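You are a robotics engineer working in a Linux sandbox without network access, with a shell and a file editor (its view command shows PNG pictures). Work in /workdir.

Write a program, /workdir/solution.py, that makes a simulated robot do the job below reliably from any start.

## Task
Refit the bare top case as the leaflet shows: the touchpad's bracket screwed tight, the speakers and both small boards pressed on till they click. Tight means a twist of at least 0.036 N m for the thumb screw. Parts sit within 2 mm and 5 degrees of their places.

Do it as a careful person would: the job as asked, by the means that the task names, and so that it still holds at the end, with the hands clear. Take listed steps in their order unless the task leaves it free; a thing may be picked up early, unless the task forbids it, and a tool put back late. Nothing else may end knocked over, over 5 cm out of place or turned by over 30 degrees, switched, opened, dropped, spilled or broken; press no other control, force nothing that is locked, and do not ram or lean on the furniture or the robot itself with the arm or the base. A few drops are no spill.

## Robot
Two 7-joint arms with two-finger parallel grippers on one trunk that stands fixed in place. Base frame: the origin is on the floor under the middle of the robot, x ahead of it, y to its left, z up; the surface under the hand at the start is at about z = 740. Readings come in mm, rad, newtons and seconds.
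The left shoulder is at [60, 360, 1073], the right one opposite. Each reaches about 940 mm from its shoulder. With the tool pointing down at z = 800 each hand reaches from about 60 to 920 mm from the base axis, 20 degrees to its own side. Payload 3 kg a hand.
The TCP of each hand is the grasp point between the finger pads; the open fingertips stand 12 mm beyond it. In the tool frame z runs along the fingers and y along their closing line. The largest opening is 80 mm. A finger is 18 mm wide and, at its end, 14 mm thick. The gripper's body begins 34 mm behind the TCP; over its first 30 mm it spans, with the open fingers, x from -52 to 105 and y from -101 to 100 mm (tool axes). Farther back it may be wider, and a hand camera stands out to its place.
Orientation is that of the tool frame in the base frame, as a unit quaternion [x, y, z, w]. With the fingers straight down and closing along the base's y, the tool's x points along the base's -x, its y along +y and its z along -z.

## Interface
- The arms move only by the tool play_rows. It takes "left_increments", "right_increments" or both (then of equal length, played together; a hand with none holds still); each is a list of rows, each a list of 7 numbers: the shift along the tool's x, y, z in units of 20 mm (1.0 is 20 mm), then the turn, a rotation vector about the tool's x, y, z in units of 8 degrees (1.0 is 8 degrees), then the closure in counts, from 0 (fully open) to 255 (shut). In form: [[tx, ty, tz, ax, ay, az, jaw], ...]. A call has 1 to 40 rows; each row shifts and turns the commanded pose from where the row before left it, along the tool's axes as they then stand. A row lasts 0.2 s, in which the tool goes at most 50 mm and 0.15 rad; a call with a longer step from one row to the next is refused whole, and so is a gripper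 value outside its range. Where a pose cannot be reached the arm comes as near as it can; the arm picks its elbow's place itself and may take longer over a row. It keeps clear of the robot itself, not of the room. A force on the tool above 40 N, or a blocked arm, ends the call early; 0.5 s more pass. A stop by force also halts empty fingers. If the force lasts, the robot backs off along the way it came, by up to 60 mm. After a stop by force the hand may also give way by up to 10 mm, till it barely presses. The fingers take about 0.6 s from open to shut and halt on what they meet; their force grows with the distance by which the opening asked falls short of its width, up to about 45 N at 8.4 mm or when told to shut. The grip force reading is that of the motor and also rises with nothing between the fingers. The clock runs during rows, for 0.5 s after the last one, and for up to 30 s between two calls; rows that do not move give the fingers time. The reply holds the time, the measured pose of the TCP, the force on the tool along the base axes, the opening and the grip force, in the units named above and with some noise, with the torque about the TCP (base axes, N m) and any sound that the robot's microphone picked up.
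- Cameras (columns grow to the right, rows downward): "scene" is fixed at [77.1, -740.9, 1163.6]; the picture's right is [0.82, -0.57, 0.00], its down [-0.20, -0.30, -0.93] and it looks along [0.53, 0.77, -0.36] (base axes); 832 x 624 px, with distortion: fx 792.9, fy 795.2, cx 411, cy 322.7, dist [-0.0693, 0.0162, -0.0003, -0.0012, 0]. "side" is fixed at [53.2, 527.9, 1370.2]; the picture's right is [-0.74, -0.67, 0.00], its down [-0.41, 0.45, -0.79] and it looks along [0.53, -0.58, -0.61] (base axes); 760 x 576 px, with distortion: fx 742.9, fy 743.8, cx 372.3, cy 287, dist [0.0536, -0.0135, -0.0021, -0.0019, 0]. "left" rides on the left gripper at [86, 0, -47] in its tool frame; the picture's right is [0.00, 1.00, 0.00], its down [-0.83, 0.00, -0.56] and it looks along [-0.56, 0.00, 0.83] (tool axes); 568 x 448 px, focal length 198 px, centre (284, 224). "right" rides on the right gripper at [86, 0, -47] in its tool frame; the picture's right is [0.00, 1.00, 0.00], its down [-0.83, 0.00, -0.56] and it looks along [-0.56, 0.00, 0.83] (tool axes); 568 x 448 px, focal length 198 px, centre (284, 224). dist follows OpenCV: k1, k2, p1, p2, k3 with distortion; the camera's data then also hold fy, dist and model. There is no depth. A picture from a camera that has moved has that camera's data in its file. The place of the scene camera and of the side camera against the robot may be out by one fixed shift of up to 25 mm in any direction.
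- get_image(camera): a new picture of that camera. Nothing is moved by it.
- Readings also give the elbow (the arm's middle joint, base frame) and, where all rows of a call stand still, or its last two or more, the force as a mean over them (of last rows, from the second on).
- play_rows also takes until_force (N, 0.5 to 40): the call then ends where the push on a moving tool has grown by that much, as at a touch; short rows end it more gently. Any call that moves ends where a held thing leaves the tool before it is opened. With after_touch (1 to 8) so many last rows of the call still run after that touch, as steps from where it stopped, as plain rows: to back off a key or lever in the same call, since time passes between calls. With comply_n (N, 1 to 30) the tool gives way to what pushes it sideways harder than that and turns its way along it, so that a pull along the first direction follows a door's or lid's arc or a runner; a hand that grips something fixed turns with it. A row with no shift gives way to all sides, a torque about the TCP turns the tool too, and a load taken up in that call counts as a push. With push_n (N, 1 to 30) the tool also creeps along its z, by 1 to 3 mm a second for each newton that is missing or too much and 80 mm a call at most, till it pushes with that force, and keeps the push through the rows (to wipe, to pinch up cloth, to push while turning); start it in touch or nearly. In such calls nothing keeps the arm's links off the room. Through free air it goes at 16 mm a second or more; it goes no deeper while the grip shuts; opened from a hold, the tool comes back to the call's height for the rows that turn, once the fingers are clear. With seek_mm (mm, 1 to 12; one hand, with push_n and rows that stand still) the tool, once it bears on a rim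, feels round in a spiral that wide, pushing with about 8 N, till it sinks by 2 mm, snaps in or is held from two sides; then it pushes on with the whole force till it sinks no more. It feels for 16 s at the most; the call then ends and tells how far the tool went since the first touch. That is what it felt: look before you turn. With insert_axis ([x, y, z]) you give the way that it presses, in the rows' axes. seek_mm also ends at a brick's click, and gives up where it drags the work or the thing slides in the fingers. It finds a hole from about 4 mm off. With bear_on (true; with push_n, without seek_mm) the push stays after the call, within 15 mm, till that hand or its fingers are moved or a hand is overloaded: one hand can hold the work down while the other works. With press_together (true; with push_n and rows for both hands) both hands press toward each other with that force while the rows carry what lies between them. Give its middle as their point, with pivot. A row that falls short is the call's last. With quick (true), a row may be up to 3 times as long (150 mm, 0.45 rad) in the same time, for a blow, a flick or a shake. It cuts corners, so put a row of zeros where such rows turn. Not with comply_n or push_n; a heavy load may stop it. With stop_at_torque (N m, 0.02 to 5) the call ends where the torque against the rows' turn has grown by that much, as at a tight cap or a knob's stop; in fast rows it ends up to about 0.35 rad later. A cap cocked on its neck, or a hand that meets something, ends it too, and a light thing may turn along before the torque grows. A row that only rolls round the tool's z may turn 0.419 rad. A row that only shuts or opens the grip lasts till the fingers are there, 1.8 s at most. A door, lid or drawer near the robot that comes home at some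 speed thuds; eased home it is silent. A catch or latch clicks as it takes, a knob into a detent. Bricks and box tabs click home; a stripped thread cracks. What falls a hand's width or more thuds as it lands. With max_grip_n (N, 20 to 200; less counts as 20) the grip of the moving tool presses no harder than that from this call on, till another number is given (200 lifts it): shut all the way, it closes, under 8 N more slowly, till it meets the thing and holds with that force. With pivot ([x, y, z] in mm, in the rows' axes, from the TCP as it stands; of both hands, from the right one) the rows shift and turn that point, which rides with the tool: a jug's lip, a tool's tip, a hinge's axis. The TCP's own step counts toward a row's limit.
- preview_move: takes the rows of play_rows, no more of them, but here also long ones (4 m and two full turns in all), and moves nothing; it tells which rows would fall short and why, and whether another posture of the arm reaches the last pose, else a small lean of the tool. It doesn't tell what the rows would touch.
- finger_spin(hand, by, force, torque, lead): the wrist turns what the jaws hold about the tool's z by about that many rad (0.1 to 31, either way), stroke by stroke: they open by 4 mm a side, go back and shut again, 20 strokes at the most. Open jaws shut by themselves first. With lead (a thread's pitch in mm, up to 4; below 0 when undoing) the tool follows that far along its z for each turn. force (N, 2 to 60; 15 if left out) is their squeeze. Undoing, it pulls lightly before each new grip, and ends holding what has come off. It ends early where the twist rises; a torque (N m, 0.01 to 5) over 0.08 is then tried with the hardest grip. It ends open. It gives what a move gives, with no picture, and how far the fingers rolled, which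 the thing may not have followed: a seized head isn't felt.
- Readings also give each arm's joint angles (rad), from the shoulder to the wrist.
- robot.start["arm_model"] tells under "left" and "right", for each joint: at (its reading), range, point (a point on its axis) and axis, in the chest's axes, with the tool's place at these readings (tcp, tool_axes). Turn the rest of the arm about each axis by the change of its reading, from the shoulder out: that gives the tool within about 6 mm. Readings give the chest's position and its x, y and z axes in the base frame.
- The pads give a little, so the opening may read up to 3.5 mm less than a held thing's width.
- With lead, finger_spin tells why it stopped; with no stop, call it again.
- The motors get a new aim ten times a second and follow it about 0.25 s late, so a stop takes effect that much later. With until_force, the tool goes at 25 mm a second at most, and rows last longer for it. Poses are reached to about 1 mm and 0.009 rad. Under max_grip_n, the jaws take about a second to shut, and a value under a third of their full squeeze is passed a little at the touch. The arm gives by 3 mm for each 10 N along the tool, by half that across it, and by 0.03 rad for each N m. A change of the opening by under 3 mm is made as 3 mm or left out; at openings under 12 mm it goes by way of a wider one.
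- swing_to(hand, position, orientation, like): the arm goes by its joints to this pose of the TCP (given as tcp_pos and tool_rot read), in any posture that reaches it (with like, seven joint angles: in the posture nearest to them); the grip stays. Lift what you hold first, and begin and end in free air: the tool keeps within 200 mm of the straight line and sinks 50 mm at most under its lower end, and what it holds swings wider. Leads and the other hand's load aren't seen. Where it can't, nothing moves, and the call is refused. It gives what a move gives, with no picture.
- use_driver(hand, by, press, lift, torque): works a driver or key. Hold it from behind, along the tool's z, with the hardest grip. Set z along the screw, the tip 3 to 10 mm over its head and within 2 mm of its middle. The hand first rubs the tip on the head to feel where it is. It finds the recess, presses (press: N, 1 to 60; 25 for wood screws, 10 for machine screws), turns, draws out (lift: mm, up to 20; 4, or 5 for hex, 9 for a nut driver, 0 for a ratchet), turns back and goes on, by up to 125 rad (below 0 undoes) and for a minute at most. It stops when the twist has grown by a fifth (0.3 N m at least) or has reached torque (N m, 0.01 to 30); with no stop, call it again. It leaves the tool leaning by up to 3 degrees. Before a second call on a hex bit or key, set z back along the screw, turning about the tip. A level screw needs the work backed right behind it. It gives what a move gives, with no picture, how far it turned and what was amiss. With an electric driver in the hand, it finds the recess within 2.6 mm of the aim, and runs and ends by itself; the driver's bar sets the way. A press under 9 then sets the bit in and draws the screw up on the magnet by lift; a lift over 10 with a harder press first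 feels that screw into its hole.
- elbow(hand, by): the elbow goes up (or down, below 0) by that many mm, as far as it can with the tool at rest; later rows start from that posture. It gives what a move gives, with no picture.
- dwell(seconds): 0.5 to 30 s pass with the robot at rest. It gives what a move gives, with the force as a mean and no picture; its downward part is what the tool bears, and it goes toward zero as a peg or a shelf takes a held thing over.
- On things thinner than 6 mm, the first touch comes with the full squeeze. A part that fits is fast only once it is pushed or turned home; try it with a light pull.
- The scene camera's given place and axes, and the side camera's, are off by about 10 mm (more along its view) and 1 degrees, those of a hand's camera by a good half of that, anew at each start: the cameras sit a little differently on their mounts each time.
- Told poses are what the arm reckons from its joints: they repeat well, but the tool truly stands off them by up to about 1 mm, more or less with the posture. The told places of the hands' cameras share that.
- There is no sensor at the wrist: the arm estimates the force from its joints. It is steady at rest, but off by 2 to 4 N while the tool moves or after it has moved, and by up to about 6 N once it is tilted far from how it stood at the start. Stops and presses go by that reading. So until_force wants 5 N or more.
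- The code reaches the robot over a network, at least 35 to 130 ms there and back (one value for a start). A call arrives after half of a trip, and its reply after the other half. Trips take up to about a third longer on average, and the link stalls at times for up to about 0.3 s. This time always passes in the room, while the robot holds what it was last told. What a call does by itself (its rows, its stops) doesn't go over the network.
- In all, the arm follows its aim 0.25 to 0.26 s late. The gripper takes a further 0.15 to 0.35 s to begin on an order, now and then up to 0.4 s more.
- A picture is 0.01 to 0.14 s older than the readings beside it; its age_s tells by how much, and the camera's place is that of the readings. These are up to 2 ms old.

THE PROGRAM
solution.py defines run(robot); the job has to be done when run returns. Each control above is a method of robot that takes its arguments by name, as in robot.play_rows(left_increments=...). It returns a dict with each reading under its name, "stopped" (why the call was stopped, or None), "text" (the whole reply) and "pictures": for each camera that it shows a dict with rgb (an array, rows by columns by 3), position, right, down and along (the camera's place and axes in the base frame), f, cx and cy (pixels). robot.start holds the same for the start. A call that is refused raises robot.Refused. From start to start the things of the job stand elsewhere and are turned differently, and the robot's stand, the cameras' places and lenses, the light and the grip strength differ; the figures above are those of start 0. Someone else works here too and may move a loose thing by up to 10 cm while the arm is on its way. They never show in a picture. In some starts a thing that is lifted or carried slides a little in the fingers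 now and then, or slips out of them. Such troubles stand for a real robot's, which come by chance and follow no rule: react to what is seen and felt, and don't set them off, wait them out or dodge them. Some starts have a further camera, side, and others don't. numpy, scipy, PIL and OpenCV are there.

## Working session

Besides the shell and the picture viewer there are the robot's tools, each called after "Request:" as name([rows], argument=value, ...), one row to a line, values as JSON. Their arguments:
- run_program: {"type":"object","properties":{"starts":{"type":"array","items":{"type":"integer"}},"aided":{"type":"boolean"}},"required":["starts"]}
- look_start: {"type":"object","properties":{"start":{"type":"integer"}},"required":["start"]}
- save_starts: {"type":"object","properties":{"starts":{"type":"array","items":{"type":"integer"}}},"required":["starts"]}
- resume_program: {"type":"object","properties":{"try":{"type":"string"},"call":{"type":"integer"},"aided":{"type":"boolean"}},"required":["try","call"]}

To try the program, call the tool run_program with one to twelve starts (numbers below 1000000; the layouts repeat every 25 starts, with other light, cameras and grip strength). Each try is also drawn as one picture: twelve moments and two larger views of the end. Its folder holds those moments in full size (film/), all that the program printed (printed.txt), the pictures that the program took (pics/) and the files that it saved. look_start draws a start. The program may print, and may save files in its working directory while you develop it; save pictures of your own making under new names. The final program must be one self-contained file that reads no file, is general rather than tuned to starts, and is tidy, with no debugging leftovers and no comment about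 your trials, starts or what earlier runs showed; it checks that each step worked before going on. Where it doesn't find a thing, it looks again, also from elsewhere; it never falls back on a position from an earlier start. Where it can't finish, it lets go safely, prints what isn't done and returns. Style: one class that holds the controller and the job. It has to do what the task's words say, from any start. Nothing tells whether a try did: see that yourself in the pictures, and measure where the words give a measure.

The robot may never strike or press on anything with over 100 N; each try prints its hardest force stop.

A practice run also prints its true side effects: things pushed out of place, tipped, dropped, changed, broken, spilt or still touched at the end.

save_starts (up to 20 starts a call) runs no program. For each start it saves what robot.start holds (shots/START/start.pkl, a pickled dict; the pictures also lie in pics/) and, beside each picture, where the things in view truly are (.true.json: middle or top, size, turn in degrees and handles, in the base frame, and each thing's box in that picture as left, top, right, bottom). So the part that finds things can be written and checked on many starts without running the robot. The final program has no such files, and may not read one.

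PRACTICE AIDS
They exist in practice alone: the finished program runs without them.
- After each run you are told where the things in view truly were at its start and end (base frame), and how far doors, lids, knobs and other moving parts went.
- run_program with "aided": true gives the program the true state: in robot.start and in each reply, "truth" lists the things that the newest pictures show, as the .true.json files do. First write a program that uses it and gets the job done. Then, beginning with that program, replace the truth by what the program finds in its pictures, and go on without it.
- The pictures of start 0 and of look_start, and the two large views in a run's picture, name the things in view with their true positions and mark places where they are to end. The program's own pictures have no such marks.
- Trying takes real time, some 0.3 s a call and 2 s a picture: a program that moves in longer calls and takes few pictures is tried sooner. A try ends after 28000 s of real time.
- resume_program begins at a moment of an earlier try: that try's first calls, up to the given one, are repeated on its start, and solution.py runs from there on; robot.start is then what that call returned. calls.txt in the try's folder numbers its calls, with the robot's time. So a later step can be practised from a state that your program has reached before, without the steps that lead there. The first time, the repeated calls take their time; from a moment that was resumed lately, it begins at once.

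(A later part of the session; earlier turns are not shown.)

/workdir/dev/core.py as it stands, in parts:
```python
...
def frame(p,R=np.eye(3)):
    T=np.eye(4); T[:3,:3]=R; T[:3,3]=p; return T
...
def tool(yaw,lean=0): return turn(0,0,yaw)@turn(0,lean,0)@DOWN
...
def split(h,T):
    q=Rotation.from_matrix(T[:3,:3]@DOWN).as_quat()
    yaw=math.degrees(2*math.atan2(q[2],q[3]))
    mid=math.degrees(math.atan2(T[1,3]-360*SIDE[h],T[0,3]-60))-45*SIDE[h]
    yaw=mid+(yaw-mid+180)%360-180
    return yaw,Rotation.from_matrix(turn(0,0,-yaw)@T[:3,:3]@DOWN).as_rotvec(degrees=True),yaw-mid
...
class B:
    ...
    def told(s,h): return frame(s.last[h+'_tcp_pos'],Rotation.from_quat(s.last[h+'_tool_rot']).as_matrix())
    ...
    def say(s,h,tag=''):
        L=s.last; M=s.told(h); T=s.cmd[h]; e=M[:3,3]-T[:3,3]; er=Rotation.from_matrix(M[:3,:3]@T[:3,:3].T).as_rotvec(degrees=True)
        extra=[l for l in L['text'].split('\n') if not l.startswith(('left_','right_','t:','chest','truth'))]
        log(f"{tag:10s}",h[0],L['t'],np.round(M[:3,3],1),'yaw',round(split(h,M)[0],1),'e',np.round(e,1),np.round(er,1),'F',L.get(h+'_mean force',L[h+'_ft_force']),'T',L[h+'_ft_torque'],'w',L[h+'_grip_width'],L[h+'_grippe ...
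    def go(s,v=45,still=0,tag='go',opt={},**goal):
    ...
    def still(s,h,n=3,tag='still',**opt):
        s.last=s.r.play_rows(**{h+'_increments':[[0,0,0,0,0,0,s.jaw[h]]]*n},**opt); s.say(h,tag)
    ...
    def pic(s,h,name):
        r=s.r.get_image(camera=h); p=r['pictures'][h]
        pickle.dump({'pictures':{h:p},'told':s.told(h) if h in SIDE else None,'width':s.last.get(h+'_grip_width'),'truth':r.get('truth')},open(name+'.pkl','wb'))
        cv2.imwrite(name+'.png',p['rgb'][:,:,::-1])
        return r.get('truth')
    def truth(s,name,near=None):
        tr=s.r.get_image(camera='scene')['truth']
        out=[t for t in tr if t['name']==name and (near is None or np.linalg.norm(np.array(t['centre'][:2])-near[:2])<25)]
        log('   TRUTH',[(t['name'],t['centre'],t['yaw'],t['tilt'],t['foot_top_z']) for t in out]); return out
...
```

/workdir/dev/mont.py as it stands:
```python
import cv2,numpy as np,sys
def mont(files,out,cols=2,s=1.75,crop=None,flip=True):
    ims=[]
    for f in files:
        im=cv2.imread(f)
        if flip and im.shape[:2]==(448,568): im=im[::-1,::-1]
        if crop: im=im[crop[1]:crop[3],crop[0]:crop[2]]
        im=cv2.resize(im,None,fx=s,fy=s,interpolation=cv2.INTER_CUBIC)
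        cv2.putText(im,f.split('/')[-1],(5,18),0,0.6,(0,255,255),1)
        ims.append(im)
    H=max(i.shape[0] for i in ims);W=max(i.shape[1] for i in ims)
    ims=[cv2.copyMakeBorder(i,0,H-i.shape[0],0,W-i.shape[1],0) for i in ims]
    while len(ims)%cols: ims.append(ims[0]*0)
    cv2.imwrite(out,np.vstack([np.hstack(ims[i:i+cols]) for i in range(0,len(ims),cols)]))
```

```bash
cd /workdir/runs/008_start13; cut -c1-520 log.txt | grep -v "^go\|^exact " | head -120
```

```text
exact+     l 7.0 [731.8 205.2 782.1] yaw -64.0 e [-0.1 -0.5  0. ] [ 0.2  0.1 -0. ] F [0.6, 1.5, -1.2] T [-0.2, -0.04, 0.18] w 28.4 0.0 left joints allow a turn about the tool's z of: [3.142, -3.316]
exact+     l 8.2 [731.8 205.3 782.1] yaw -64.0 e [-0.4 -0.3  0.3] [ 0.2  0.1 -0. ] F [0.6, 1.6, -1.2] T [-0.21, -0.03, 0.18] w 28.4 0.1 left joints allow a turn about the tool's z of: [3.142, -3.316]
grip       l 11.7 [732.  205.2 770.9] yaw -63.9 e [-0.2 -0.4  1.1] [0.2 0.  0.1] F [0.35, 0.96, -1.41] T [-0.07, -0.01, 0.24] w 12.8 29.9 left joints allow a turn about the tool's z of: [3.316, -3.316]
exact+     l 18.1 [575.3 -11.9 780. ] yaw -89.9 e [0.7 0.2 0.4] [-0.1  0.1  0.1] F [0.7, 0.8, -1.9] T [-0.06, 0.1, 0.2] w 12.8 29.8 left joints allow a turn about the tool's z of: [3.316, -3.491]
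exact+     l 19.3 [574.2 -12.4 780.1] yaw -89.9 e [ 0.  -0.2  0.7] [-0.1  0.1  0.1] F [0.8, 0.6, -2.1] T [-0.03, 0.13, 0.19] w 12.8 30.3 left joints allow a turn about the tool's z of: [3.316, -3.491]
down       l 21.0 [574.7 -12.2 771.1] yaw -89.9 e [0.5 0.  5.7] [-0.1  0.1  0.1] F [2.2, 0.7, -1.8] T [-0.03, 0.15, 0.19] w 12.8 29.6 left joints allow a turn about the tool's z of: [3.316, -3.491] | stopped in row 5 (left hand): the force on the tool changed by as much as was asked; the commanded pose now lies on the row's line, as far along as the tool got
grip       l 22.6 [574.7 -12.2 771. ] yaw -89.9 e [ 0.   0.  -0.1] [-0.   0.2 -0. ] F [1.88, 0.92, -1.77] T [-0.04, 0.15, 0.19] w 22.0 0.0 left joints allow a turn about the tool's z of: [3.316, -3.491]
   TRUTH [('touchpad', [575.0, -30.0, 756.0], -90.0, 0, [749.0, 763.0])]
grip       l 31.3 [579.5 220.6 771.1] yaw -93.0 e [-0.5  0.6  0.3] [ 0.2 -0.1  0. ] F [2.01, 1.92, -0.68] T [-0.03, 0.2, 0.15] w 53.1 30.8 left joints allow a turn about the tool's z of: [2.967, -4.189]
exact+     l 37.3 [575.6 -30.4 779.7] yaw -89.9 e [ 0.  -0.2  0.6] [0.2 0.  0.1] F [0.8, 1.4, -3.1] T [-0.16, 0.16, 0.09] w 53.1 29.8 left joints allow a turn about the tool's z of: [3.316, -3.491]
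exact+     l 38.5 [574.2 -29.9 779.3] yaw -89.8 e [-0.7 -0.1  0.4] [ 0.2 -0.1  0.2] F [1.1, 1.3, -3.2] T [-0.09, 0.15, 0.06] w 53.1 30.1 left joints allow a turn about the tool's z of: [3.316, -3.491]
down       l 40.3 [575.2 -29.8 770.5] yaw -89.8 e [0.3 0.  5.6] [ 0.2 -0.1  0.2] F [0.4, 0.8, -1.9] T [-0.06, -0.07, 0.15] w 53.1 30.0 left joints allow a turn about the tool's z of: [3.316, -3.491] | stopped in row 5 (left hand): the force on the tool changed by as much as was asked; the commanded pose now lies on the row's line, as far along as the tool got
grip       l 41.9 [574.3 -30.  770.5] yaw -89.8 e [-0.9 -0.2  0. ] [0. 0. 0.] F [0.02, 0.69, -2.08] T [-0.01, -0.05, 0.12] w 62.1 0.1 left joints allow a turn about the tool's z of: [3.316, -3.491]
   TRUTH [('steel bracket', [574.0, -30.0, 759.0], -90.0, 0, [755.0, 763.0])]
exact+     r 52.1 [ 473.9 -127.6  779.4] yaw -0.1 e [ 3.  -0.5  0.5] [ 0.2 -0.1 -0.1] F [1.4, -0.5, -0.8] T [0.26, 0.15, 0.09] w 25.8 0.1 right joints allow a turn about the tool's z of: [2.269, -4.887]
exact+     r 53.3 [ 472.4 -126.9  780.5] yaw -0.1 e [-0.6  0.1  0.6] [0. 0. 0.] F [1.3, -1.3, -1.7] T [0.26, 0.17, 0.09] w 25.8 0.0 right joints allow a turn about the tool's z of: [2.269, -4.887]
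grip       r 57.0 [ 472.3 -126.6  769.2] yaw -0.5 e [-0.7  0.4  1.3] [ 0.1 -0.1 -0.3] F [-0.58, -2.46, 4.25] T [0.29, 0.11, 0.03] w 8.1 29.9 right joints allow a turn about the tool's z of: [2.269, -4.887]
exact+     r 62.5 [556.6 -84.6 781.1] yaw -0.5 e [-0.6 -0.2  0.9] [-0.3 -0.1 -0.5] F [2.1, -2.0, 0.2] T [0.39, 0.27, 0.05] w 8.1 30.3 right joints allow a turn about the tool's z of: [2.269, -4.887]
exact+     r 63.7 [556.5 -84.6 780.1] yaw -0.5 e [-1.  -0.3  0.4] [-0.3 -0.1 -0.5] F [1.6, -2.5, 0.5] T [0.35, 0.17, 0.07] w 8.1 30.5 right joints allow a turn about the tool's z of: [2.269, -4.887]
down       r 65.2 [556.6 -84.7 775.8] yaw -0.5 e [-0.9 -0.4  8.1] [-0.2 -0.1 -0.5] F [2.0, -2.7, 0.5] T [0.41, 0.2, -0.02] w 8.4 29.0 right joints allow a turn about the tool's z of: [2.269, -4.887] | stopped in row 4 (right hand): the force on the tool changed by as much as was asked; the commanded pose now lies on the row's line, as far along as the tool got
spin       r 71.4 [556.9 -84.5 776. ] yaw -57.5 e [0.3 0.2 0.2] [  0.   -0.1 -57. ] F [0.27, -1.45, -0.12] T [0.12, 0.05, 0.13] w 15.7 0.1 fingers rolled: 0.995 | strokes: 1
[0.564, 0.572, -0.052, 2.124, 0.056, 0.449, 1.473]
   TRUTH [('thumb screw', [557.0, -84.0, 760.0], 78.0, 0, [755.0, 766.0])]
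spin       r 93.9 [556.9 -85.6 776.3] yaw -50.1 e [ 0.3 -0.9  0.5] [ -0.2   0.  -49.6] F [1.07, -0.52, -0.81] T [0.04, 0.09, -0.04] w 15.7 0.0 fingers rolled: 3.002 | strokes: 3
[0.688, 0.581, -0.166, 2.119, 0.194, 0.463, 1.246]
   TRUTH [('thumb screw', [557.0, -85.0, 760.0], -94.0, 0, [754.0, 766.0])]
spin       r 159.6 [556.7 -85.1 775. ] yaw 72.2 e [ 0.1 -0.4 -0.8] [ 0.1 -0.  72.6] F [0.85, -0.82, -0.2] T [0.22, 0.2, 0.11] w 15.7 0.1 fingers rolled: 9.39 | strokes: 8
[0.251, 0.592, 0.23, 2.119, -0.293, 0.456, -0.548]
   TRUTH [('thumb screw', [557.0, -84.0, 759.0], 88.0, 0, [754.0, 765.0])]
spin       r 222.9 [556.9 -84.7 773.1] yaw 10.4 e [ 0.3  0.  -2.7] [ 0.7  0.1 10.9] F [-0.32, 0.99, -0.89] T [0.03, 0.09, -0.02] w 16.5 0.0 fingers rolled: 7.365 | strokes: 9
[0.457, 0.579, 0.044, 2.124, -0.04, 0.438, 0.351]
   TRUTH [('thumb screw', [557.0, -84.0, 759.0], 15.0, 0, [753.0, 764.0])]
spin       r 286.2 [556.6 -85.  773.5] yaw 71.7 e [ 0.  -0.3 -2.3] [ 0.4 -0.6 72.2] F [-0.76, 0.34, -0.73] T [-0.01, -0.01, -0.06] w 15.7 0.0 fingers rolled: 10.437 | strokes: 9
[0.227, 0.597, 0.251, 2.124, -0.323, 0.443, -0.524]
   TRUTH [('thumb screw', [557.0, -84.0, 758.0], 148.0, 0, [752.0, 763.0])]
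exact+     r 293.1 [ 614.8 -343.1  783.7] yaw 89.9 e [ 0.2 -0.3  1. ] [-0.1 -0.2 -0.1] F [1.8, 0.3, -0.8] T [0.18, 0.3, -0.14] w 27.8 0.0 right joints allow a turn about the tool's z of: [4.363, -2.793]
exact+     r 294.3 [ 615.9 -342.6  783.7] yaw 89.9 e [ 1.1 -0.4  0.9] [-0.1 -0.2 -0.1] F [1.5, 0.9, -1.5] T [0.09, 0.26, -0.13] w 27.8 0.1 right joints allow a turn about the tool's z of: [4.363, -2.793]
grip       r 297.8 [ 615.4 -342.6  772.3] yaw 89.9 e [ 0.6 -0.4  1.5] [-0.1 -0.2 -0.1] F [2.49, -1.1, -1.41] T [0.18, 0.28, -0.04] w 11.9 29.7 right joints allow a turn about the tool's z of: [4.363, -2.793]
exact+     r 303.6 [ 593.9 -143.5  778.8] yaw 90.3 e [ 0.6 -0.4  0.2] [-0.2 -0.2  0.3] F [1.2, -1.9, -1.0] T [0.31, 0.23, -0.09] w 11.9 30.2 right joints allow a turn about the tool's z of: [3.84, -3.142]
exact+     r 304.8 [ 593.6 -142.6  778.9] yaw 90.3 e [ 0.2 -0.5 -0.2] [-0.2 -0.2  0.3] F [1.4, -2.3, -1.2] T [0.4, 0.21, -0.01] w 11.9 29.7 right joints allow a turn about the tool's z of: [3.84, -3.142]
down       r 306.6 [ 594.3 -142.5  770.7] yaw 90.3 e [ 0.9 -0.4  5.6] [-0.2 -0.2  0.3] F [0.7, -1.6, -0.3] T [0.2, 0.07, -0.05] w 11.9 30.1 right joints allow a turn about the tool's z of: [3.84, -3.142] | stopped in row 5 (right hand): the force on the tool changed by as much as was asked; the commanded pose now lies on the row's line, as far along as the tool got
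press      r 309.3 [ 594.4 -142.2  770.3] yaw 90.2 e [ 0.1  0.3 -0.4] [ 0.1 -0.1 -0.2] F [-3.14, -3.12, 9.72] T [0.19, 0.14, -0.06] w 11.9 30.7 right joints allow a turn about the tool's z of: [3.84, -3.142]
press      r 311.9 [ 594.1 -142.4  769.1] yaw 90.3 e [-0.2  0.1 -1.6] [-0.1 -0.2  0. ] F [-8.41, -5.88, 23.63] T [0.13, 0.33, 0.02] w 11.9 29.4 right joints allow a turn about the tool's z of: [3.84, -3.142] | heard: snap
grip       r 314.3 [ 594.  -142.5  769.1] yaw 90.3 e [-0.3  0.  -1.6] [-0.2 -0.2 -0. ] F [1.07, -1.43, -0.97] T [0.23, 0.2, -0.08] w 20.9 0.1 right joints allow a turn about the tool's z of: [3.84, -3.142]
   TRUTH [('port board', [594.0, -134.0, 758.0], -90.0, 0, [754.0, 763.0])]
exact+     r 320.1 [ 614.9 -240.9  783.4] yaw 90.0 e [-0.1  0.1 -1. ] [0.  0.3 0. ] F [0.5, -1.4, 0.1] T [0.21, 0.0, -0.04] w 27.0 0.1 right joints allow a turn about the tool's z of: [4.014, -2.967]
exact+     r 321.3 [ 615.1 -240.7  784.3] yaw 90.0 e [ 0.  -0.1 -0.5] [0.  0.3 0. ] F [0.1, -1.6, -1.1] T [0.2, 0.0, -0.01] w 27.0 0.2 right joints allow a turn about the tool's z of: [4.014, -2.967]
grip       r 324.9 [ 614.7 -240.1  772.4] yaw 90.0 e [-0.4  0.5 -0.4] [-0.1  0.4  0. ] F [0.52, -2.13, -0.97] T [0.36, 0.12, -0.05] w 11.0 30.3 right joints allow a turn about the tool's z of: [4.014, -2.967]
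exact+     r 331.3 [594.   79.7 779.6] yaw 90.0 e [0.6 0.7 0.4] [-0.1  0.2  0. ] F [3.9, -0.5, -0.9] T [0.14, 0.49, -0.01] w 11.0 30.0 right joints allow a turn about the tool's z of: [3.316, -3.316]
down       r 333.1 [594.1  79.7 770.7] yaw 90.0 e [0.7 0.7 5.5] [-0.1  0.2  0. ] F [1.5, -0.2, -0.4] T [0.15, 0.27, -0.03] w 11.0 29.9 right joints allow a turn about the tool's z of: [3.316, -3.316] | stopped in row 5 (right hand): the force on the tool changed by as much as was asked; the commanded pose now lies on the row's line, as far along as the tool got
press      r 335.8 [594.3  80.5 770.3] yaw 90.0 e [ 0.2  0.8 -0.4] [-0.1 -0.1  0. ] F [-2.09, -3.0, 9.5] T [0.0, 0.31, -0.03] w 11.0 29.6 right joints allow a turn about the tool's z of: [3.316, -3.316]
press      r 338.4 [594.1  80.3 768.8] yaw 90.1 e [ 0.   0.6 -1.9] [ 0.1 -0.1  0.1] F [-7.25, -6.21, 23.57] T [-0.04, 0.37, -0.02] w 11.0 30.1 right joints allow a turn about the tool's z of: [3.316, -3.316] | heard: snap
grip       r 340.6 [593.9  80.2 768.8] yaw 90.1 e [-0.2  0.5 -1.9] [ 0.1 -0.1  0.1] F [1.68, 0.17, -1.09] T [0.01, 0.17, 0.01] w 20.9 0.1 right joints allow a turn about the tool's z of: [3.316, -3.316]
   TRUTH [('power button board', [594.0, 76.0, 758.0], -90.0, 0, [754.0, 763.0])]
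exact+     r 348.1 [ 519.6 -305.4  782.4] yaw 91.9 e [-1.1 -0.1  0.1] [-0.2 -0.1 -0.1] F [0.3, -0.2, 0.1] T [0.15, 0.05, -0.02] w 29.9 0.1 right joints allow a turn about the tool's z of: [4.363, -2.967]
exact+     r 349.3 [ 520.3 -305.   783.4] yaw 91.9 e [-0.8 -0.1  0.7] [-0.2 -0.1 -0.1] F [-0.1, -0.3, -0.9] T [0.17, 0.01, -0.07] w 29.9 0.1 right joints allow a turn about the tool's z of: [4.363, -2.967]
grip       r 352.9 [ 519.9 -304.6  770.7] yaw 91.9 e [-1.2  0.3  0. ] [ 0.3  0.2 -0.1] F [0.48, -1.66, -1.24] T [0.18, 0.11, -0.06] w 14.8 30.1 right joints allow a turn about the tool's z of: [4.363, -2.967]
exact+     r 359.2 [671.5 -29.8 777.6] yaw 89.7 e [0.  0.2 0.7] [-0.3  0.2 -0.3] F [-0.1, -0.3, -0.7] T [0.13, 0.02, 0.04] w 14.8 29.5 right joints allow a turn about the tool's z of: [3.491, -2.967]
exact+     r 360.4 [670.8 -30.2 777.7] yaw 89.7 e [-0.2  0.   1.1] [-0.3  0.2 -0.3] F [0.9, -0.6, -1.8] T [0.18, 0.16, 0.03] w 14.8 29.7 right joints allow a turn about the tool's z of: [3.491, -2.967]
down       r 362.3 [671.2 -30.2 767.4] yaw 89.8 e [0.2 0.  4.8] [-0.1  0.2 -0.2] F [0.2, 0.1, 0.9] T [0.23, 0.06, 0.01] w 14.8 30.3 right joints allow a turn about the tool's z of: [3.491, -2.967] | stopped in row 6 (right hand): the force on the tool changed by as much as was asked; the commanded pose now lies on the row's line, as far along as the tool got
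grip       r 364.0 [671.2 -30.2 767.4] yaw 89.8 e [0. 0. 0.] [0. 0. 0.] F [0.0, -0.71, 0.53] T [0.12, 0.08, -0.01] w 23.8 0.0 right joints allow a turn about the tool's z of: [3.491, -2.967]
   TRUTH [('keyboard support bar', [672.0, -30.0, 757.0], -90.0, 0, [753.0, 761.0])]
exact+     l 374.3 [490.2 169.9 783.9] yaw -82.1 e [ 0.5  0.  -0.5] [ 0.  -0.2 -0.1] F [-0.3, 1.5, -1.6] T [-0.11, 0.07, 0.08] w 31.0 0.0 left joints allow a turn about the tool's z of: [3.491, -3.84]
grip       l 377.8 [490.3 169.8 771.8] yaw -82.1 e [ 0.6 -0.1 -0.6] [ 0.  -0.2 -0.1] F [-0.04, 1.31, -2.09] T [0.01, -0.01, 0.04] w 15.9 29.7 left joints allow a turn about the tool's z of: [3.491, -3.84]
exact+     l 383.2 [555.4  74.8 779.3] yaw -90.3 e [ 0.8 -0.4 -0.1] [ 0.1 -0.1 -0.3] F [-1.0, 1.4, -1.3] T [-0.04, -0.01, 0.13] w 15.9 30.6 left joints allow a turn about the tool's z of: [3.316, -3.84]
exact+     l 384.4 [553.9  75.2 779.2] yaw -90.2 e [-0.3 -0.2 -0.2] [ 0.1 -0.1 -0.2] F [-0.3, 0.5, -1.5] T [0.15, 0.01, 0.04] w 15.9 30.2 left joints allow a turn about the tool's z of: [3.316, -3.84]
down       l 385.8 [554.   75.  775.5] yaw -90.3 e [-0.2 -0.4 10.1] [ 0.2  0.  -0.3] F [0.7, 1.6, -0.3] T [-0.02, 0.16, 0.13] w 15.9 29.4 left joints allow a turn about the tool's z of: [3.316, -3.84] | stopped in row 4 (left hand): the force on the tool changed by as much as was asked; the commanded pose now lies on the row's line, as far along as the tool got
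press      l 388.5 [554.8  74.4 775.7] yaw -90.3 e [ 0.8 -0.6  0.2] [-0.2 -0.2 -0. ] F [-1.24, 2.42, 9.47] T [-0.08, 0.25, 0.14] w 15.9 30.1 left joints allow a turn about the tool's z of: [3.316, -3.84]
press      l 391.1 [554.9  74.3 775.6] yaw -90.3 e [ 0.9 -0.7  0.1] [-0.2 -0.4 -0. ] F [-6.51, 5.5, 24.34] T [0.01, 0.3, 0.12] w 15.9 30.1 left joints allow a turn about the tool's z of: [3.316, -3.84]
grip       l 393.2 [554.9  74.3 775.7] yaw -90.3 e [ 0.9 -0.7  0.2] [-0.1 -0.4 -0. ] F [1.01, 0.54, -0.79] T [0.13, 0.13, 0.0] w 24.9 0.0 left joints allow a turn about the tool's z of: [3.316, -3.84]
   TRUTH [('speaker', [557.0, 75.0, 758.0], -90.0, 0, [753.0, 763.0]), ('speaker', [490.0, 270.0, 761.0], -96.0, 0, [756.0, 765.0])]
```

```bash
cd /workdir/dev; python3 -c "
from mont import *
R='/workdir/runs/008_start13/'
mont([R+n+'.png' for n in 's0 s1 s2 s3 s4 s5 spk0 spk1 spk2 spk3 pad1 br1'.split()],'/workdir/pics/a.png',4,2.2,crop=(174,60,394,240))
"; grep -n "finger_spin" /workdir/runs/008_start13/calls.txt
```

```text
55:55 71.4 s finger_spin
57:57 93.9 s finger_spin
59:59 159.6 s finger_spin
61:61 222.9 s finger_spin
63:63 286.2 s finger_spin
```

View /workdir/pics/a.png

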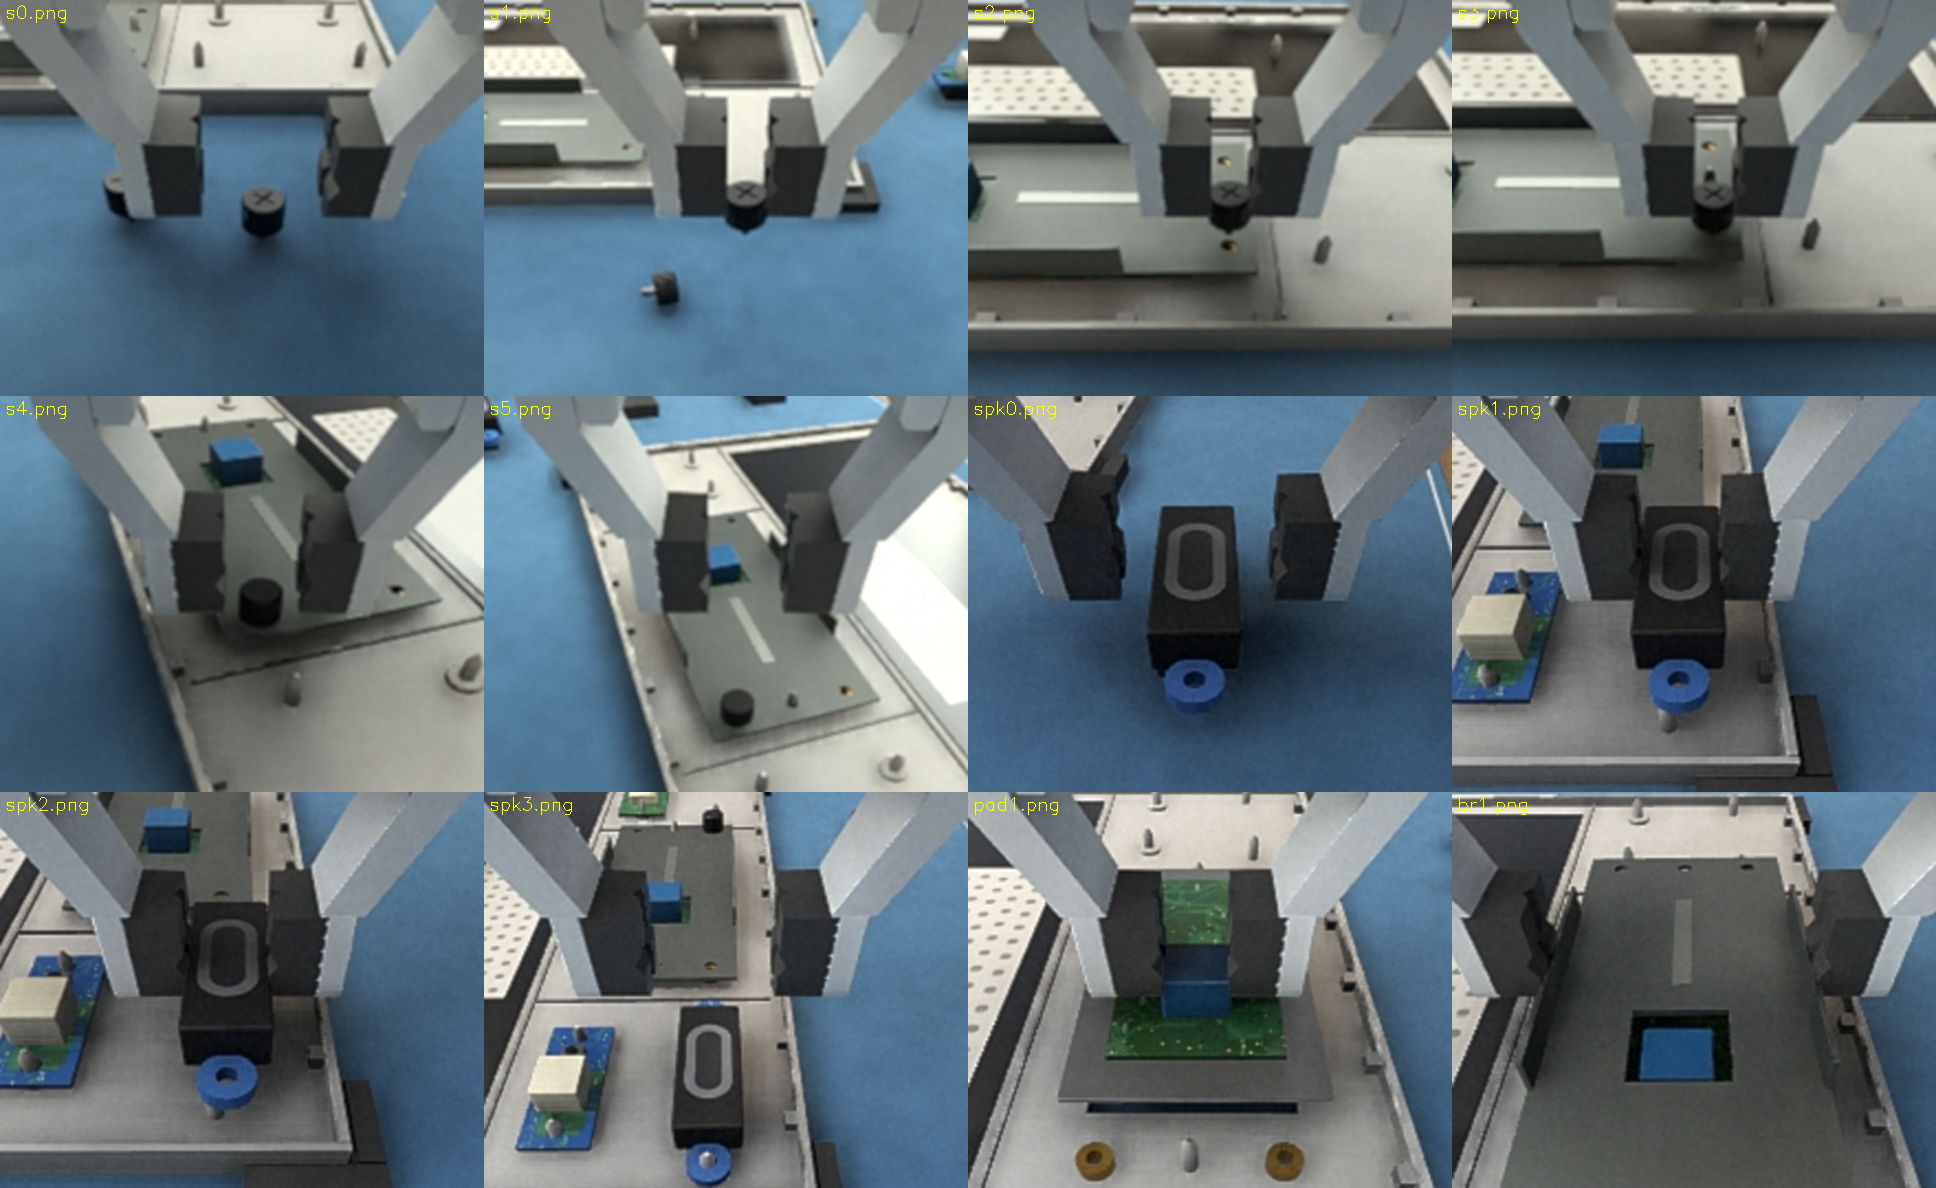

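```bash
cd /workdir/dev; cat > e6.py <<'EOF'
def run(robot):
    b=B(robot); h='right'; D=b.told(h)
    b.say(h,'start')
    def strokes(n,**opt):
        shut,wide=255,int(255*(1-16/80))
        for i in range(n):
            r=[[0,0,0,0,0,0,wide]]*2+[[0,0,0,0,0,-90/8/4,wide]]*4+[[0,0,0,0,0,0,wide]]+[[0,0,0,0,0,0,shut]]*2
            b.last=robot.play_rows(right_increments=r); b.say(h,'back')
            r=[[0,0,0.125/4/20,0,0,90/8/4,shut]]*4
            b.last=robot.play_rows(right_increments=r,**opt); b.say(h,'turn')
            if b.last['stopped']: return True
    b.jaw[h]=255
    b.last=robot.play_rows(right_increments=[[0,0,0,0,0,45/8/3,255]]*3); b.say(h,'turn')
    for k in range(9):
        st=strokes(3,stop_at_torque=0.05); b.truth('thumb screw',D[:3,3])
        if st: break
    for tq in (0.04,0.05,0.07,0.1,0.15,0.25):
        b.jaw[h]=int(255*(1-16/80)); b.still(h,3); b.cmd[h]=b.told(h); b.go(right=frame(b.cmd[h][:3,3],tool(25)))
        b.last=robot.finger_spin(hand=h,by=1.0,force=15,torque=tq,lead=0.5); b.say(h,f'spin{tq}'); b.truth('thumb screw',D[:3,3])
EOF
cat core.py e6.py > ../solution.py; sed -n 50,56p ../runs/008_start13/calls.txt
```

```text
50 62.5 s play_rows
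51 63.7 s play_rows
52 63.8 s get_image
53 65.2 s play_rows
54 65.3 s get_image
55 71.4 s finger_spin
56 71.5 s get_image
```

Request:
resume_program(try="008_start13", call=53, aided=true)

```text
start 13: the program ran to its end; ended at 141 s after 32 calls; force stops 0; side effects: none; picture: runs/009_start13/film.png
truly, at the start (base frame, mm): touchpad middle [740.0, 189.0, 755.0], turned -64.0 degrees; steel bracket middle [580.0, 220.0, 760.0], turned -93.0 degrees; keyboard support bar middle [520.0, -305.0, 760.0], turned -88.0 degrees; thumb screw middle [473.0, -127.0, 754.0], turned 141.0 degrees; thumb screw middle [651.0, -416.0, 754.0], turned -167.0 degrees; thumb screw middle [480.0, -95.0, 754.0], turned -169.0 degrees; thumb screw middle [460.0, -344.0, 754.0], turned -25.0 degrees; speaker middle [490.0, 170.0, 761.0], turned -82.0 degrees; speaker middle [490.0, 270.0, 761.0], turned -96.0 degrees; power button board middle [615.0, -245.0, 760.0], turned -90.0 degrees; port board middle [615.0, -335.0, 760.0], turned -90.0 degrees; bare top case middle [625.0, -30.0, 754.0], turned -90.0 degrees; blue job board middle [590.0, -30.0, 766.0], turned -90.0 degrees; top case leaflet middle [914.0, -47.0, 873.0], turned -94.0 degrees; data lead middle [627.0, -600.0, 743.0]; test drive middle [715.0, 460.0, 794.0], turned -90.0 degrees
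truly, at the end (base frame, mm): touchpad middle [575.0, -30.0, 756.0], turned -90.0 degrees; steel bracket middle [574.0, -30.0, 759.0], turned -90.0 degrees; keyboard support bar middle [520.0, -305.0, 760.0], turned -88.0 degrees; thumb screw middle [557.0, -85.0, 759.0], turned -107.0 degrees; thumb screw middle [651.0, -416.0, 754.0], turned -167.0 degrees; thumb screw middle [483.0, -102.0, 753.0], turned -167.0 degrees; thumb screw middle [460.0, -344.0, 754.0], turned -25.0 degrees; speaker middle [490.0, 170.0, 761.0], turned -82.0 degrees; speaker middle [490.0, 270.0, 761.0], turned -96.0 degrees; power button board middle [615.0, -245.0, 761.0], turned -90.0 degrees; port board middle [615.0, -335.0, 760.0], turned -90.0 degrees; blue job board middle [590.0, -30.0, 766.0], turned -90.0 degrees; bare top case middle [625.0, -30.0, 754.0], turned -90.0 degrees; top case leaflet middle [914.0, -47.0, 873.0], turned -94.0 degrees; test drive middle [715.0, 460.0, 794.0], turned -90.0 degrees; graphics card middle [733.0, 515.0, 775.0], turned 0.0 degrees
```

```bash
cd /workdir/runs/009_start13; sed 's/[a-z]* joints allow a turn about the tool.s z of: \[[^]]*\]//' log.txt | cut -c1-400
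```

```text
start      r 65.2 [556.5 -84.8 775.8] yaw -0.5 e [0. 0. 0.] [0. 0. 0.] F [2.0, -2.7, 0.5] T [0.41, 0.2, -0.02] w 8.4 30.3  | stopped in row 4 (right hand): the force on the tool changed by as much as was asked; the commanded pose now lies on the row's line, as far along as the tool got
turn       r 66.4 [556.7 -84.7 775.9] yaw -45.2 e [0.2 0.1 0.1] [  0.1  -0.1 -44.7] F [-0.4, -0.2, -0.3] T [0.23, 0.06, 0.03] w 8.4 29.9 
back       r 69.4 [556.7 -85.  775. ] yaw 44.8 e [ 0.2 -0.2 -0.8] [-0.1 -0.  45.2] F [-0.76, -2.01, -0.26] T [0.31, -0.13, 0.0] w 8.4 30.3 
turn       r 70.8 [556.8 -84.9 775.2] yaw -45.6 e [ 0.3 -0.1 -0.6] [  0.1  -0.1 -45.2] F [-0.2, 0.1, 1.7] T [0.12, 0.09, -0.02] w 8.4 30.0 
back       r 74.2 [556.6 -84.6 775.4] yaw 44.9 e [ 0.1  0.2 -0.4] [ 0.3 -0.  45.4] F [0.82, -2.29, -1.37] T [0.37, 0.2, 0.09] w 8.4 29.4 
turn       r 75.7 [556.8 -84.5 775.4] yaw -45.4 e [ 0.3  0.3 -0.4] [  0.3  -0.1 -44.9] F [-0.1, -2.9, -0.8] T [0.26, -0.01, -0.04] w 8.4 29.8 
back       r 79.5 [556.5 -84.3 775.5] yaw 44.9 e [ 0.   0.5 -0.3] [ 0.1  0.1 45.4] F [0.57, -0.82, 0.77] T [0.16, 0.14, -0.05] w 8.4 29.7 
turn       r 80.5 [556.4 -84.1 775.4] yaw 28.0 e [-0.1  0.7 -0.4] [ 0.3 -0.1 28.5] F [0.8, -2.7, -0.1] T [0.31, 0.19, 0.07] w 8.4 30.3  | stopped in row 3 (right hand): the torque grew by the amount asked; the commanded pose is now the measured one
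   TRUTH [('thumb screw', [557.0, -84.0, 760.0], -107.0, 0, [754.0, 766.0])]
still      r 82.2 [556.4 -84.2 775.4] yaw 28.0 e [-0.1  0.6 -0.4] [ 0.4 -0.1 28.5] F [0.97, -1.92, -1.16] T [0.35, 0.15, 0.08] w 15.4 0.0 
go         r 83.2 [556.6 -84.3 775.4] yaw 24.7 e [ 0.2 -0.1  0. ] [-0.   0.2 -0.3] F [1.0, -1.3, -1.0] T [0.21, 0.16, -0.01] w 15.4 0.1 
spin0.04   r 89.7 [556.7 -84.3 775.5] yaw -32.8 e [ 0.3 -0.1  0.1] [ -0.1   0.1 -57.8] F [1.51, 0.51, 0.67] T [0.01, 0.1, 0.02] w 15.7 0.0 fingers rolled: 0.995 | strokes: 1
   TRUTH [('thumb screw', [557.0, -84.0, 760.0], -166.0, 0, [754.0, 765.0])]
still      r 91.0 [556.7 -84.3 775.5] yaw -32.8 e [ 0.3 -0.1  0.1] [ -0.1   0.1 -57.8] F [1.38, 0.71, 0.69] T [0.03, 0.09, 0.03] w 15.7 0.0 
go         r 93.4 [556.8 -84.5 775.2] yaw 25.4 e [ 0.1 -0.2 -0.3] [ 0.1 -0.1  0.4] F [0.0, -1.0, 0.4] T [0.16, -0.02, -0.12] w 15.7 0.0 
spin0.05   r 99.8 [556.6 -84.3 775.5] yaw -32.0 e [-0.1  0.   0. ] [ -0.   -0.4 -57. ] F [2.4, -1.46, -0.97] T [0.25, 0.29, -0.01] w 15.7 0.1 fingers rolled: 0.995 | strokes: 1
   TRUTH [('thumb screw', [557.0, -84.0, 760.0], 134.0, 0, [754.0, 765.0])]
still      r 101.1 [556.6 -84.2 775.5] yaw -32.0 e [-0.1  0.1  0. ] [ -0.   -0.4 -57. ] F [2.42, -1.45, -0.98] T [0.25, 0.26, -0.02] w 15.7 0.0 
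go         r 103.5 [556.4 -84.3 775.6] yaw 25.0 e [-0.2 -0.1  0.1] [ 0.  -0.1 -0. ] F [0.4, -0.5, -0.8] T [0.2, 0.16, 0.05] w 15.7 0.0 
spin0.07   r 109.9 [556.8 -84.4 775.5] yaw -32.4 e [ 0.2 -0.2  0. ] [  0.    0.4 -57.4] F [0.08, -0.58, -0.34] T [0.24, 0.11, -0.08] w 15.7 0.0 fingers rolled: 0.995 | strokes: 1
   TRUTH [('thumb screw', [557.0, -84.0, 760.0], 74.0, 0, [754.0, 765.0])]
still      r 111.2 [556.8 -84.4 775.4] yaw -32.4 e [ 0.2 -0.2 -0.1] [  0.    0.4 -57.4] F [0.06, -0.51, -0.33] T [0.22, 0.11, -0.08] w 15.7 0.1 
go         r 113.6 [556.7 -84.9 775.2] yaw 25.2 e [-0.1 -0.5 -0.2] [-0.1 -0.2  0.2] F [1.2, -0.4, -0.9] T [0.14, 0.19, -0.13] w 15.7 0.1 
spin0.1    r 120.0 [556.8 -84.7 775.5] yaw -32.2 e [ 0.  -0.3  0.1] [ -0.   -0.4 -57.2] F [-0.27, -0.09, -1.7] T [0.09, 0.02, -0.03] w 15.7 0.0 fingers rolled: 0.995 | strokes: 1
   TRUTH [('thumb screw', [557.0, -85.0, 760.0], 14.0, 0, [754.0, 765.0])]
still      r 121.3 [556.8 -84.7 775.5] yaw -32.2 e [ 0.  -0.3  0.1] [ -0.   -0.4 -57.2] F [-0.19, -0.17, -1.72] T [0.11, 0.05, -0.03] w 15.7 0.0 
go         r 123.7 [556.5 -84.4 775.3] yaw 25.1 e [-0.3  0.3 -0.2] [0.3 0.1 0.1] F [0.3, -2.2, -0.9] T [0.3, 0.07, -0.03] w 15.7 0.0 
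spin0.15   r 130.4 [556.9 -84.7 775.4] yaw -32.3 e [ 0.1  0.  -0.1] [  0.3   0.2 -57.3] F [1.21, -1.03, -0.58] T [0.15, 0.17, -0.08] w 15.7 0.0 fingers rolled: 0.995 | strokes: 1
   TRUTH [('thumb screw', [557.0, -84.0, 760.0], -46.0, 0, [754.0, 765.0])]
still      r 131.7 [556.9 -84.7 775.4] yaw -32.3 e [ 0.1  0.  -0.1] [  0.4   0.2 -57.3] F [1.28, -1.08, -0.56] T [0.19, 0.19, -0.07] w 15.7 0.0 
go         r 134.1 [557.3 -85.  775.4] yaw 25.0 e [ 0.4 -0.3  0. ] [-0.3  0.2 -0. ] F [-0.7, -2.7, -0.6] T [0.37, 0.01, -0.09] w 15.7 0.1 
spin0.25   r 140.5 [556.5 -84.4 775.3] yaw -32.4 e [-0.4  0.3 -0.1] [ -0.4   0.  -57.4] F [0.49, -0.54, -2.25] T [0.18, 0.12, -0.04] w 15.7 0.1 fingers rolled: 0.995 | strokes: 1
   TRUTH [('thumb screw', [557.0, -85.0, 759.0], -107.0, 0, [754.0, 765.0])]
```

```bash
cd /workdir/dev; cat > e6.py <<'EOF'
def run(robot):
    b=B(robot); h='right'; D=b.told(h)
    b.say(h,'start')
    shut,wide=255,int(255*(1-16/80))
    def stroke(a,dz):
        n=math.ceil(a/23)
        r=[[0,0,0,0,0,0,wide]]+[[0,0,dz/n/20,0,0,-a/8/n,wide]]*n+[[0,0,0,0,0,0,shut]]+[[0,0,0.5*a/360/n/20,0,0,a/8/n,shut]]*n
        b.last=robot.play_rows(right_increments=r); b.say(h,'stroke')
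    b.jaw[h]=255
    b.last=robot.play_rows(right_increments=[[0,0,0,0,0,100/8/5,255]]*5); b.say(h,'turn')
    for k in range(3): stroke(300,0)
    b.truth('thumb screw',D[:3,3])
    b.last=robot.play_rows(right_increments=[[0,0,0,0,0,0,wide]]+[[0,0,0,0,0,-55/8/3,wide]]*3); b.say(h,'back')
    for k in range(8): stroke(90,0.2)
    b.truth('thumb screw',D[:3,3])
    def spin(tq,by=1.5):
        b.jaw[h]=wide; b.still(h,1); b.cmd[h]=b.told(h); b.go(right=frame([*D[:2,3],752+7.3+TIP],tool(43)))
        b.last=robot.finger_spin(hand=h,by=by,force=15,torque=tq,lead=0.5); b.say(h,f'spin{tq}'); txt=b.last['text']; st=b.last['stopped']; b.truth('thumb screw',D[:3,3])
        return st or 'twist' in txt or 'tight' in txt or 'torque' in txt.replace('ft_torque','')
    for k in range(10):
        if spin(0.05): break
    b.pic(h,'t0')
    for tq in (0.05,0.07,0.1,0.15,0.25): spin(tq)
    b.jaw[h]=wide; b.still(h,1); b.cmd[h]=b.told(h); b.go(right=frame([*D[:2,3],752+7.3+TIP],tool(-43)))
    for k in range(2): stroke(90,0); b.truth('thumb screw',D[:3,3])
EOF
cat core.py e6.py > ../solution.py
```

```text
(no output)
```

Request:
resume_program(try="008_start13", call=53, aided=true)

```text
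start 13: the program ran to its end; ended at 131 s after 46 calls; force stops 0; side effects: none; picture: runs/010_start13/film.png
truly, at the start (base frame, mm): touchpad middle [740.0, 189.0, 755.0], turned -64.0 degrees; steel bracket middle [580.0, 220.0, 760.0], turned -93.0 degrees; keyboard support bar middle [520.0, -305.0, 760.0], turned -88.0 degrees; thumb screw middle [473.0, -127.0, 754.0], turned 141.0 degrees; thumb screw middle [651.0, -416.0, 754.0], turned -167.0 degrees; thumb screw middle [480.0, -95.0, 754.0], turned -169.0 degrees; thumb screw middle [460.0, -344.0, 754.0], turned -25.0 degrees; speaker middle [490.0, 170.0, 761.0], turned -82.0 degrees; speaker middle [490.0, 270.0, 761.0], turned -96.0 degrees; power button board middle [615.0, -245.0, 760.0], turned -90.0 degrees; port board middle [615.0, -335.0, 760.0], turned -90.0 degrees; bare top case middle [625.0, -30.0, 754.0], turned -90.0 degrees; blue job board middle [590.0, -30.0, 766.0], turned -90.0 degrees; top case leaflet middle [914.0, -47.0, 873.0], turned -94.0 degrees; data lead middle [627.0, -600.0, 743.0]; test drive middle [715.0, 460.0, 794.0], turned -90.0 degrees
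truly, at the end (base frame, mm): touchpad middle [575.0, -29.0, 756.0], turned -90.0 degrees; steel bracket middle [574.0, -29.0, 759.0], turned -90.0 degrees; keyboard support bar middle [520.0, -304.0, 760.0], turned -88.0 degrees; thumb screw middle [557.0, -84.0, 759.0], turned 145.0 degrees; thumb screw middle [651.0, -415.0, 754.0], turned -167.0 degrees; thumb screw middle [483.0, -102.0, 753.0], turned -167.0 degrees; thumb screw middle [460.0, -344.0, 754.0], turned -25.0 degrees; speaker middle [490.0, 170.0, 761.0], turned -82.0 degrees; speaker middle [490.0, 270.0, 761.0], turned -96.0 degrees; power button board middle [615.0, -244.0, 761.0], turned -90.0 degrees; port board middle [615.0, -334.0, 760.0], turned -90.0 degrees; blue job board middle [590.0, -30.0, 766.0], turned -90.0 degrees; bare top case middle [625.0, -29.0, 754.0], turned -90.0 degrees; top case leaflet middle [914.0, -47.0, 873.0], turned -94.0 degrees; test drive middle [715.0, 460.0, 794.0], turned -90.0 degrees; graphics card middle [733.0, 515.0, 775.0], turned 0.0 degrees
```

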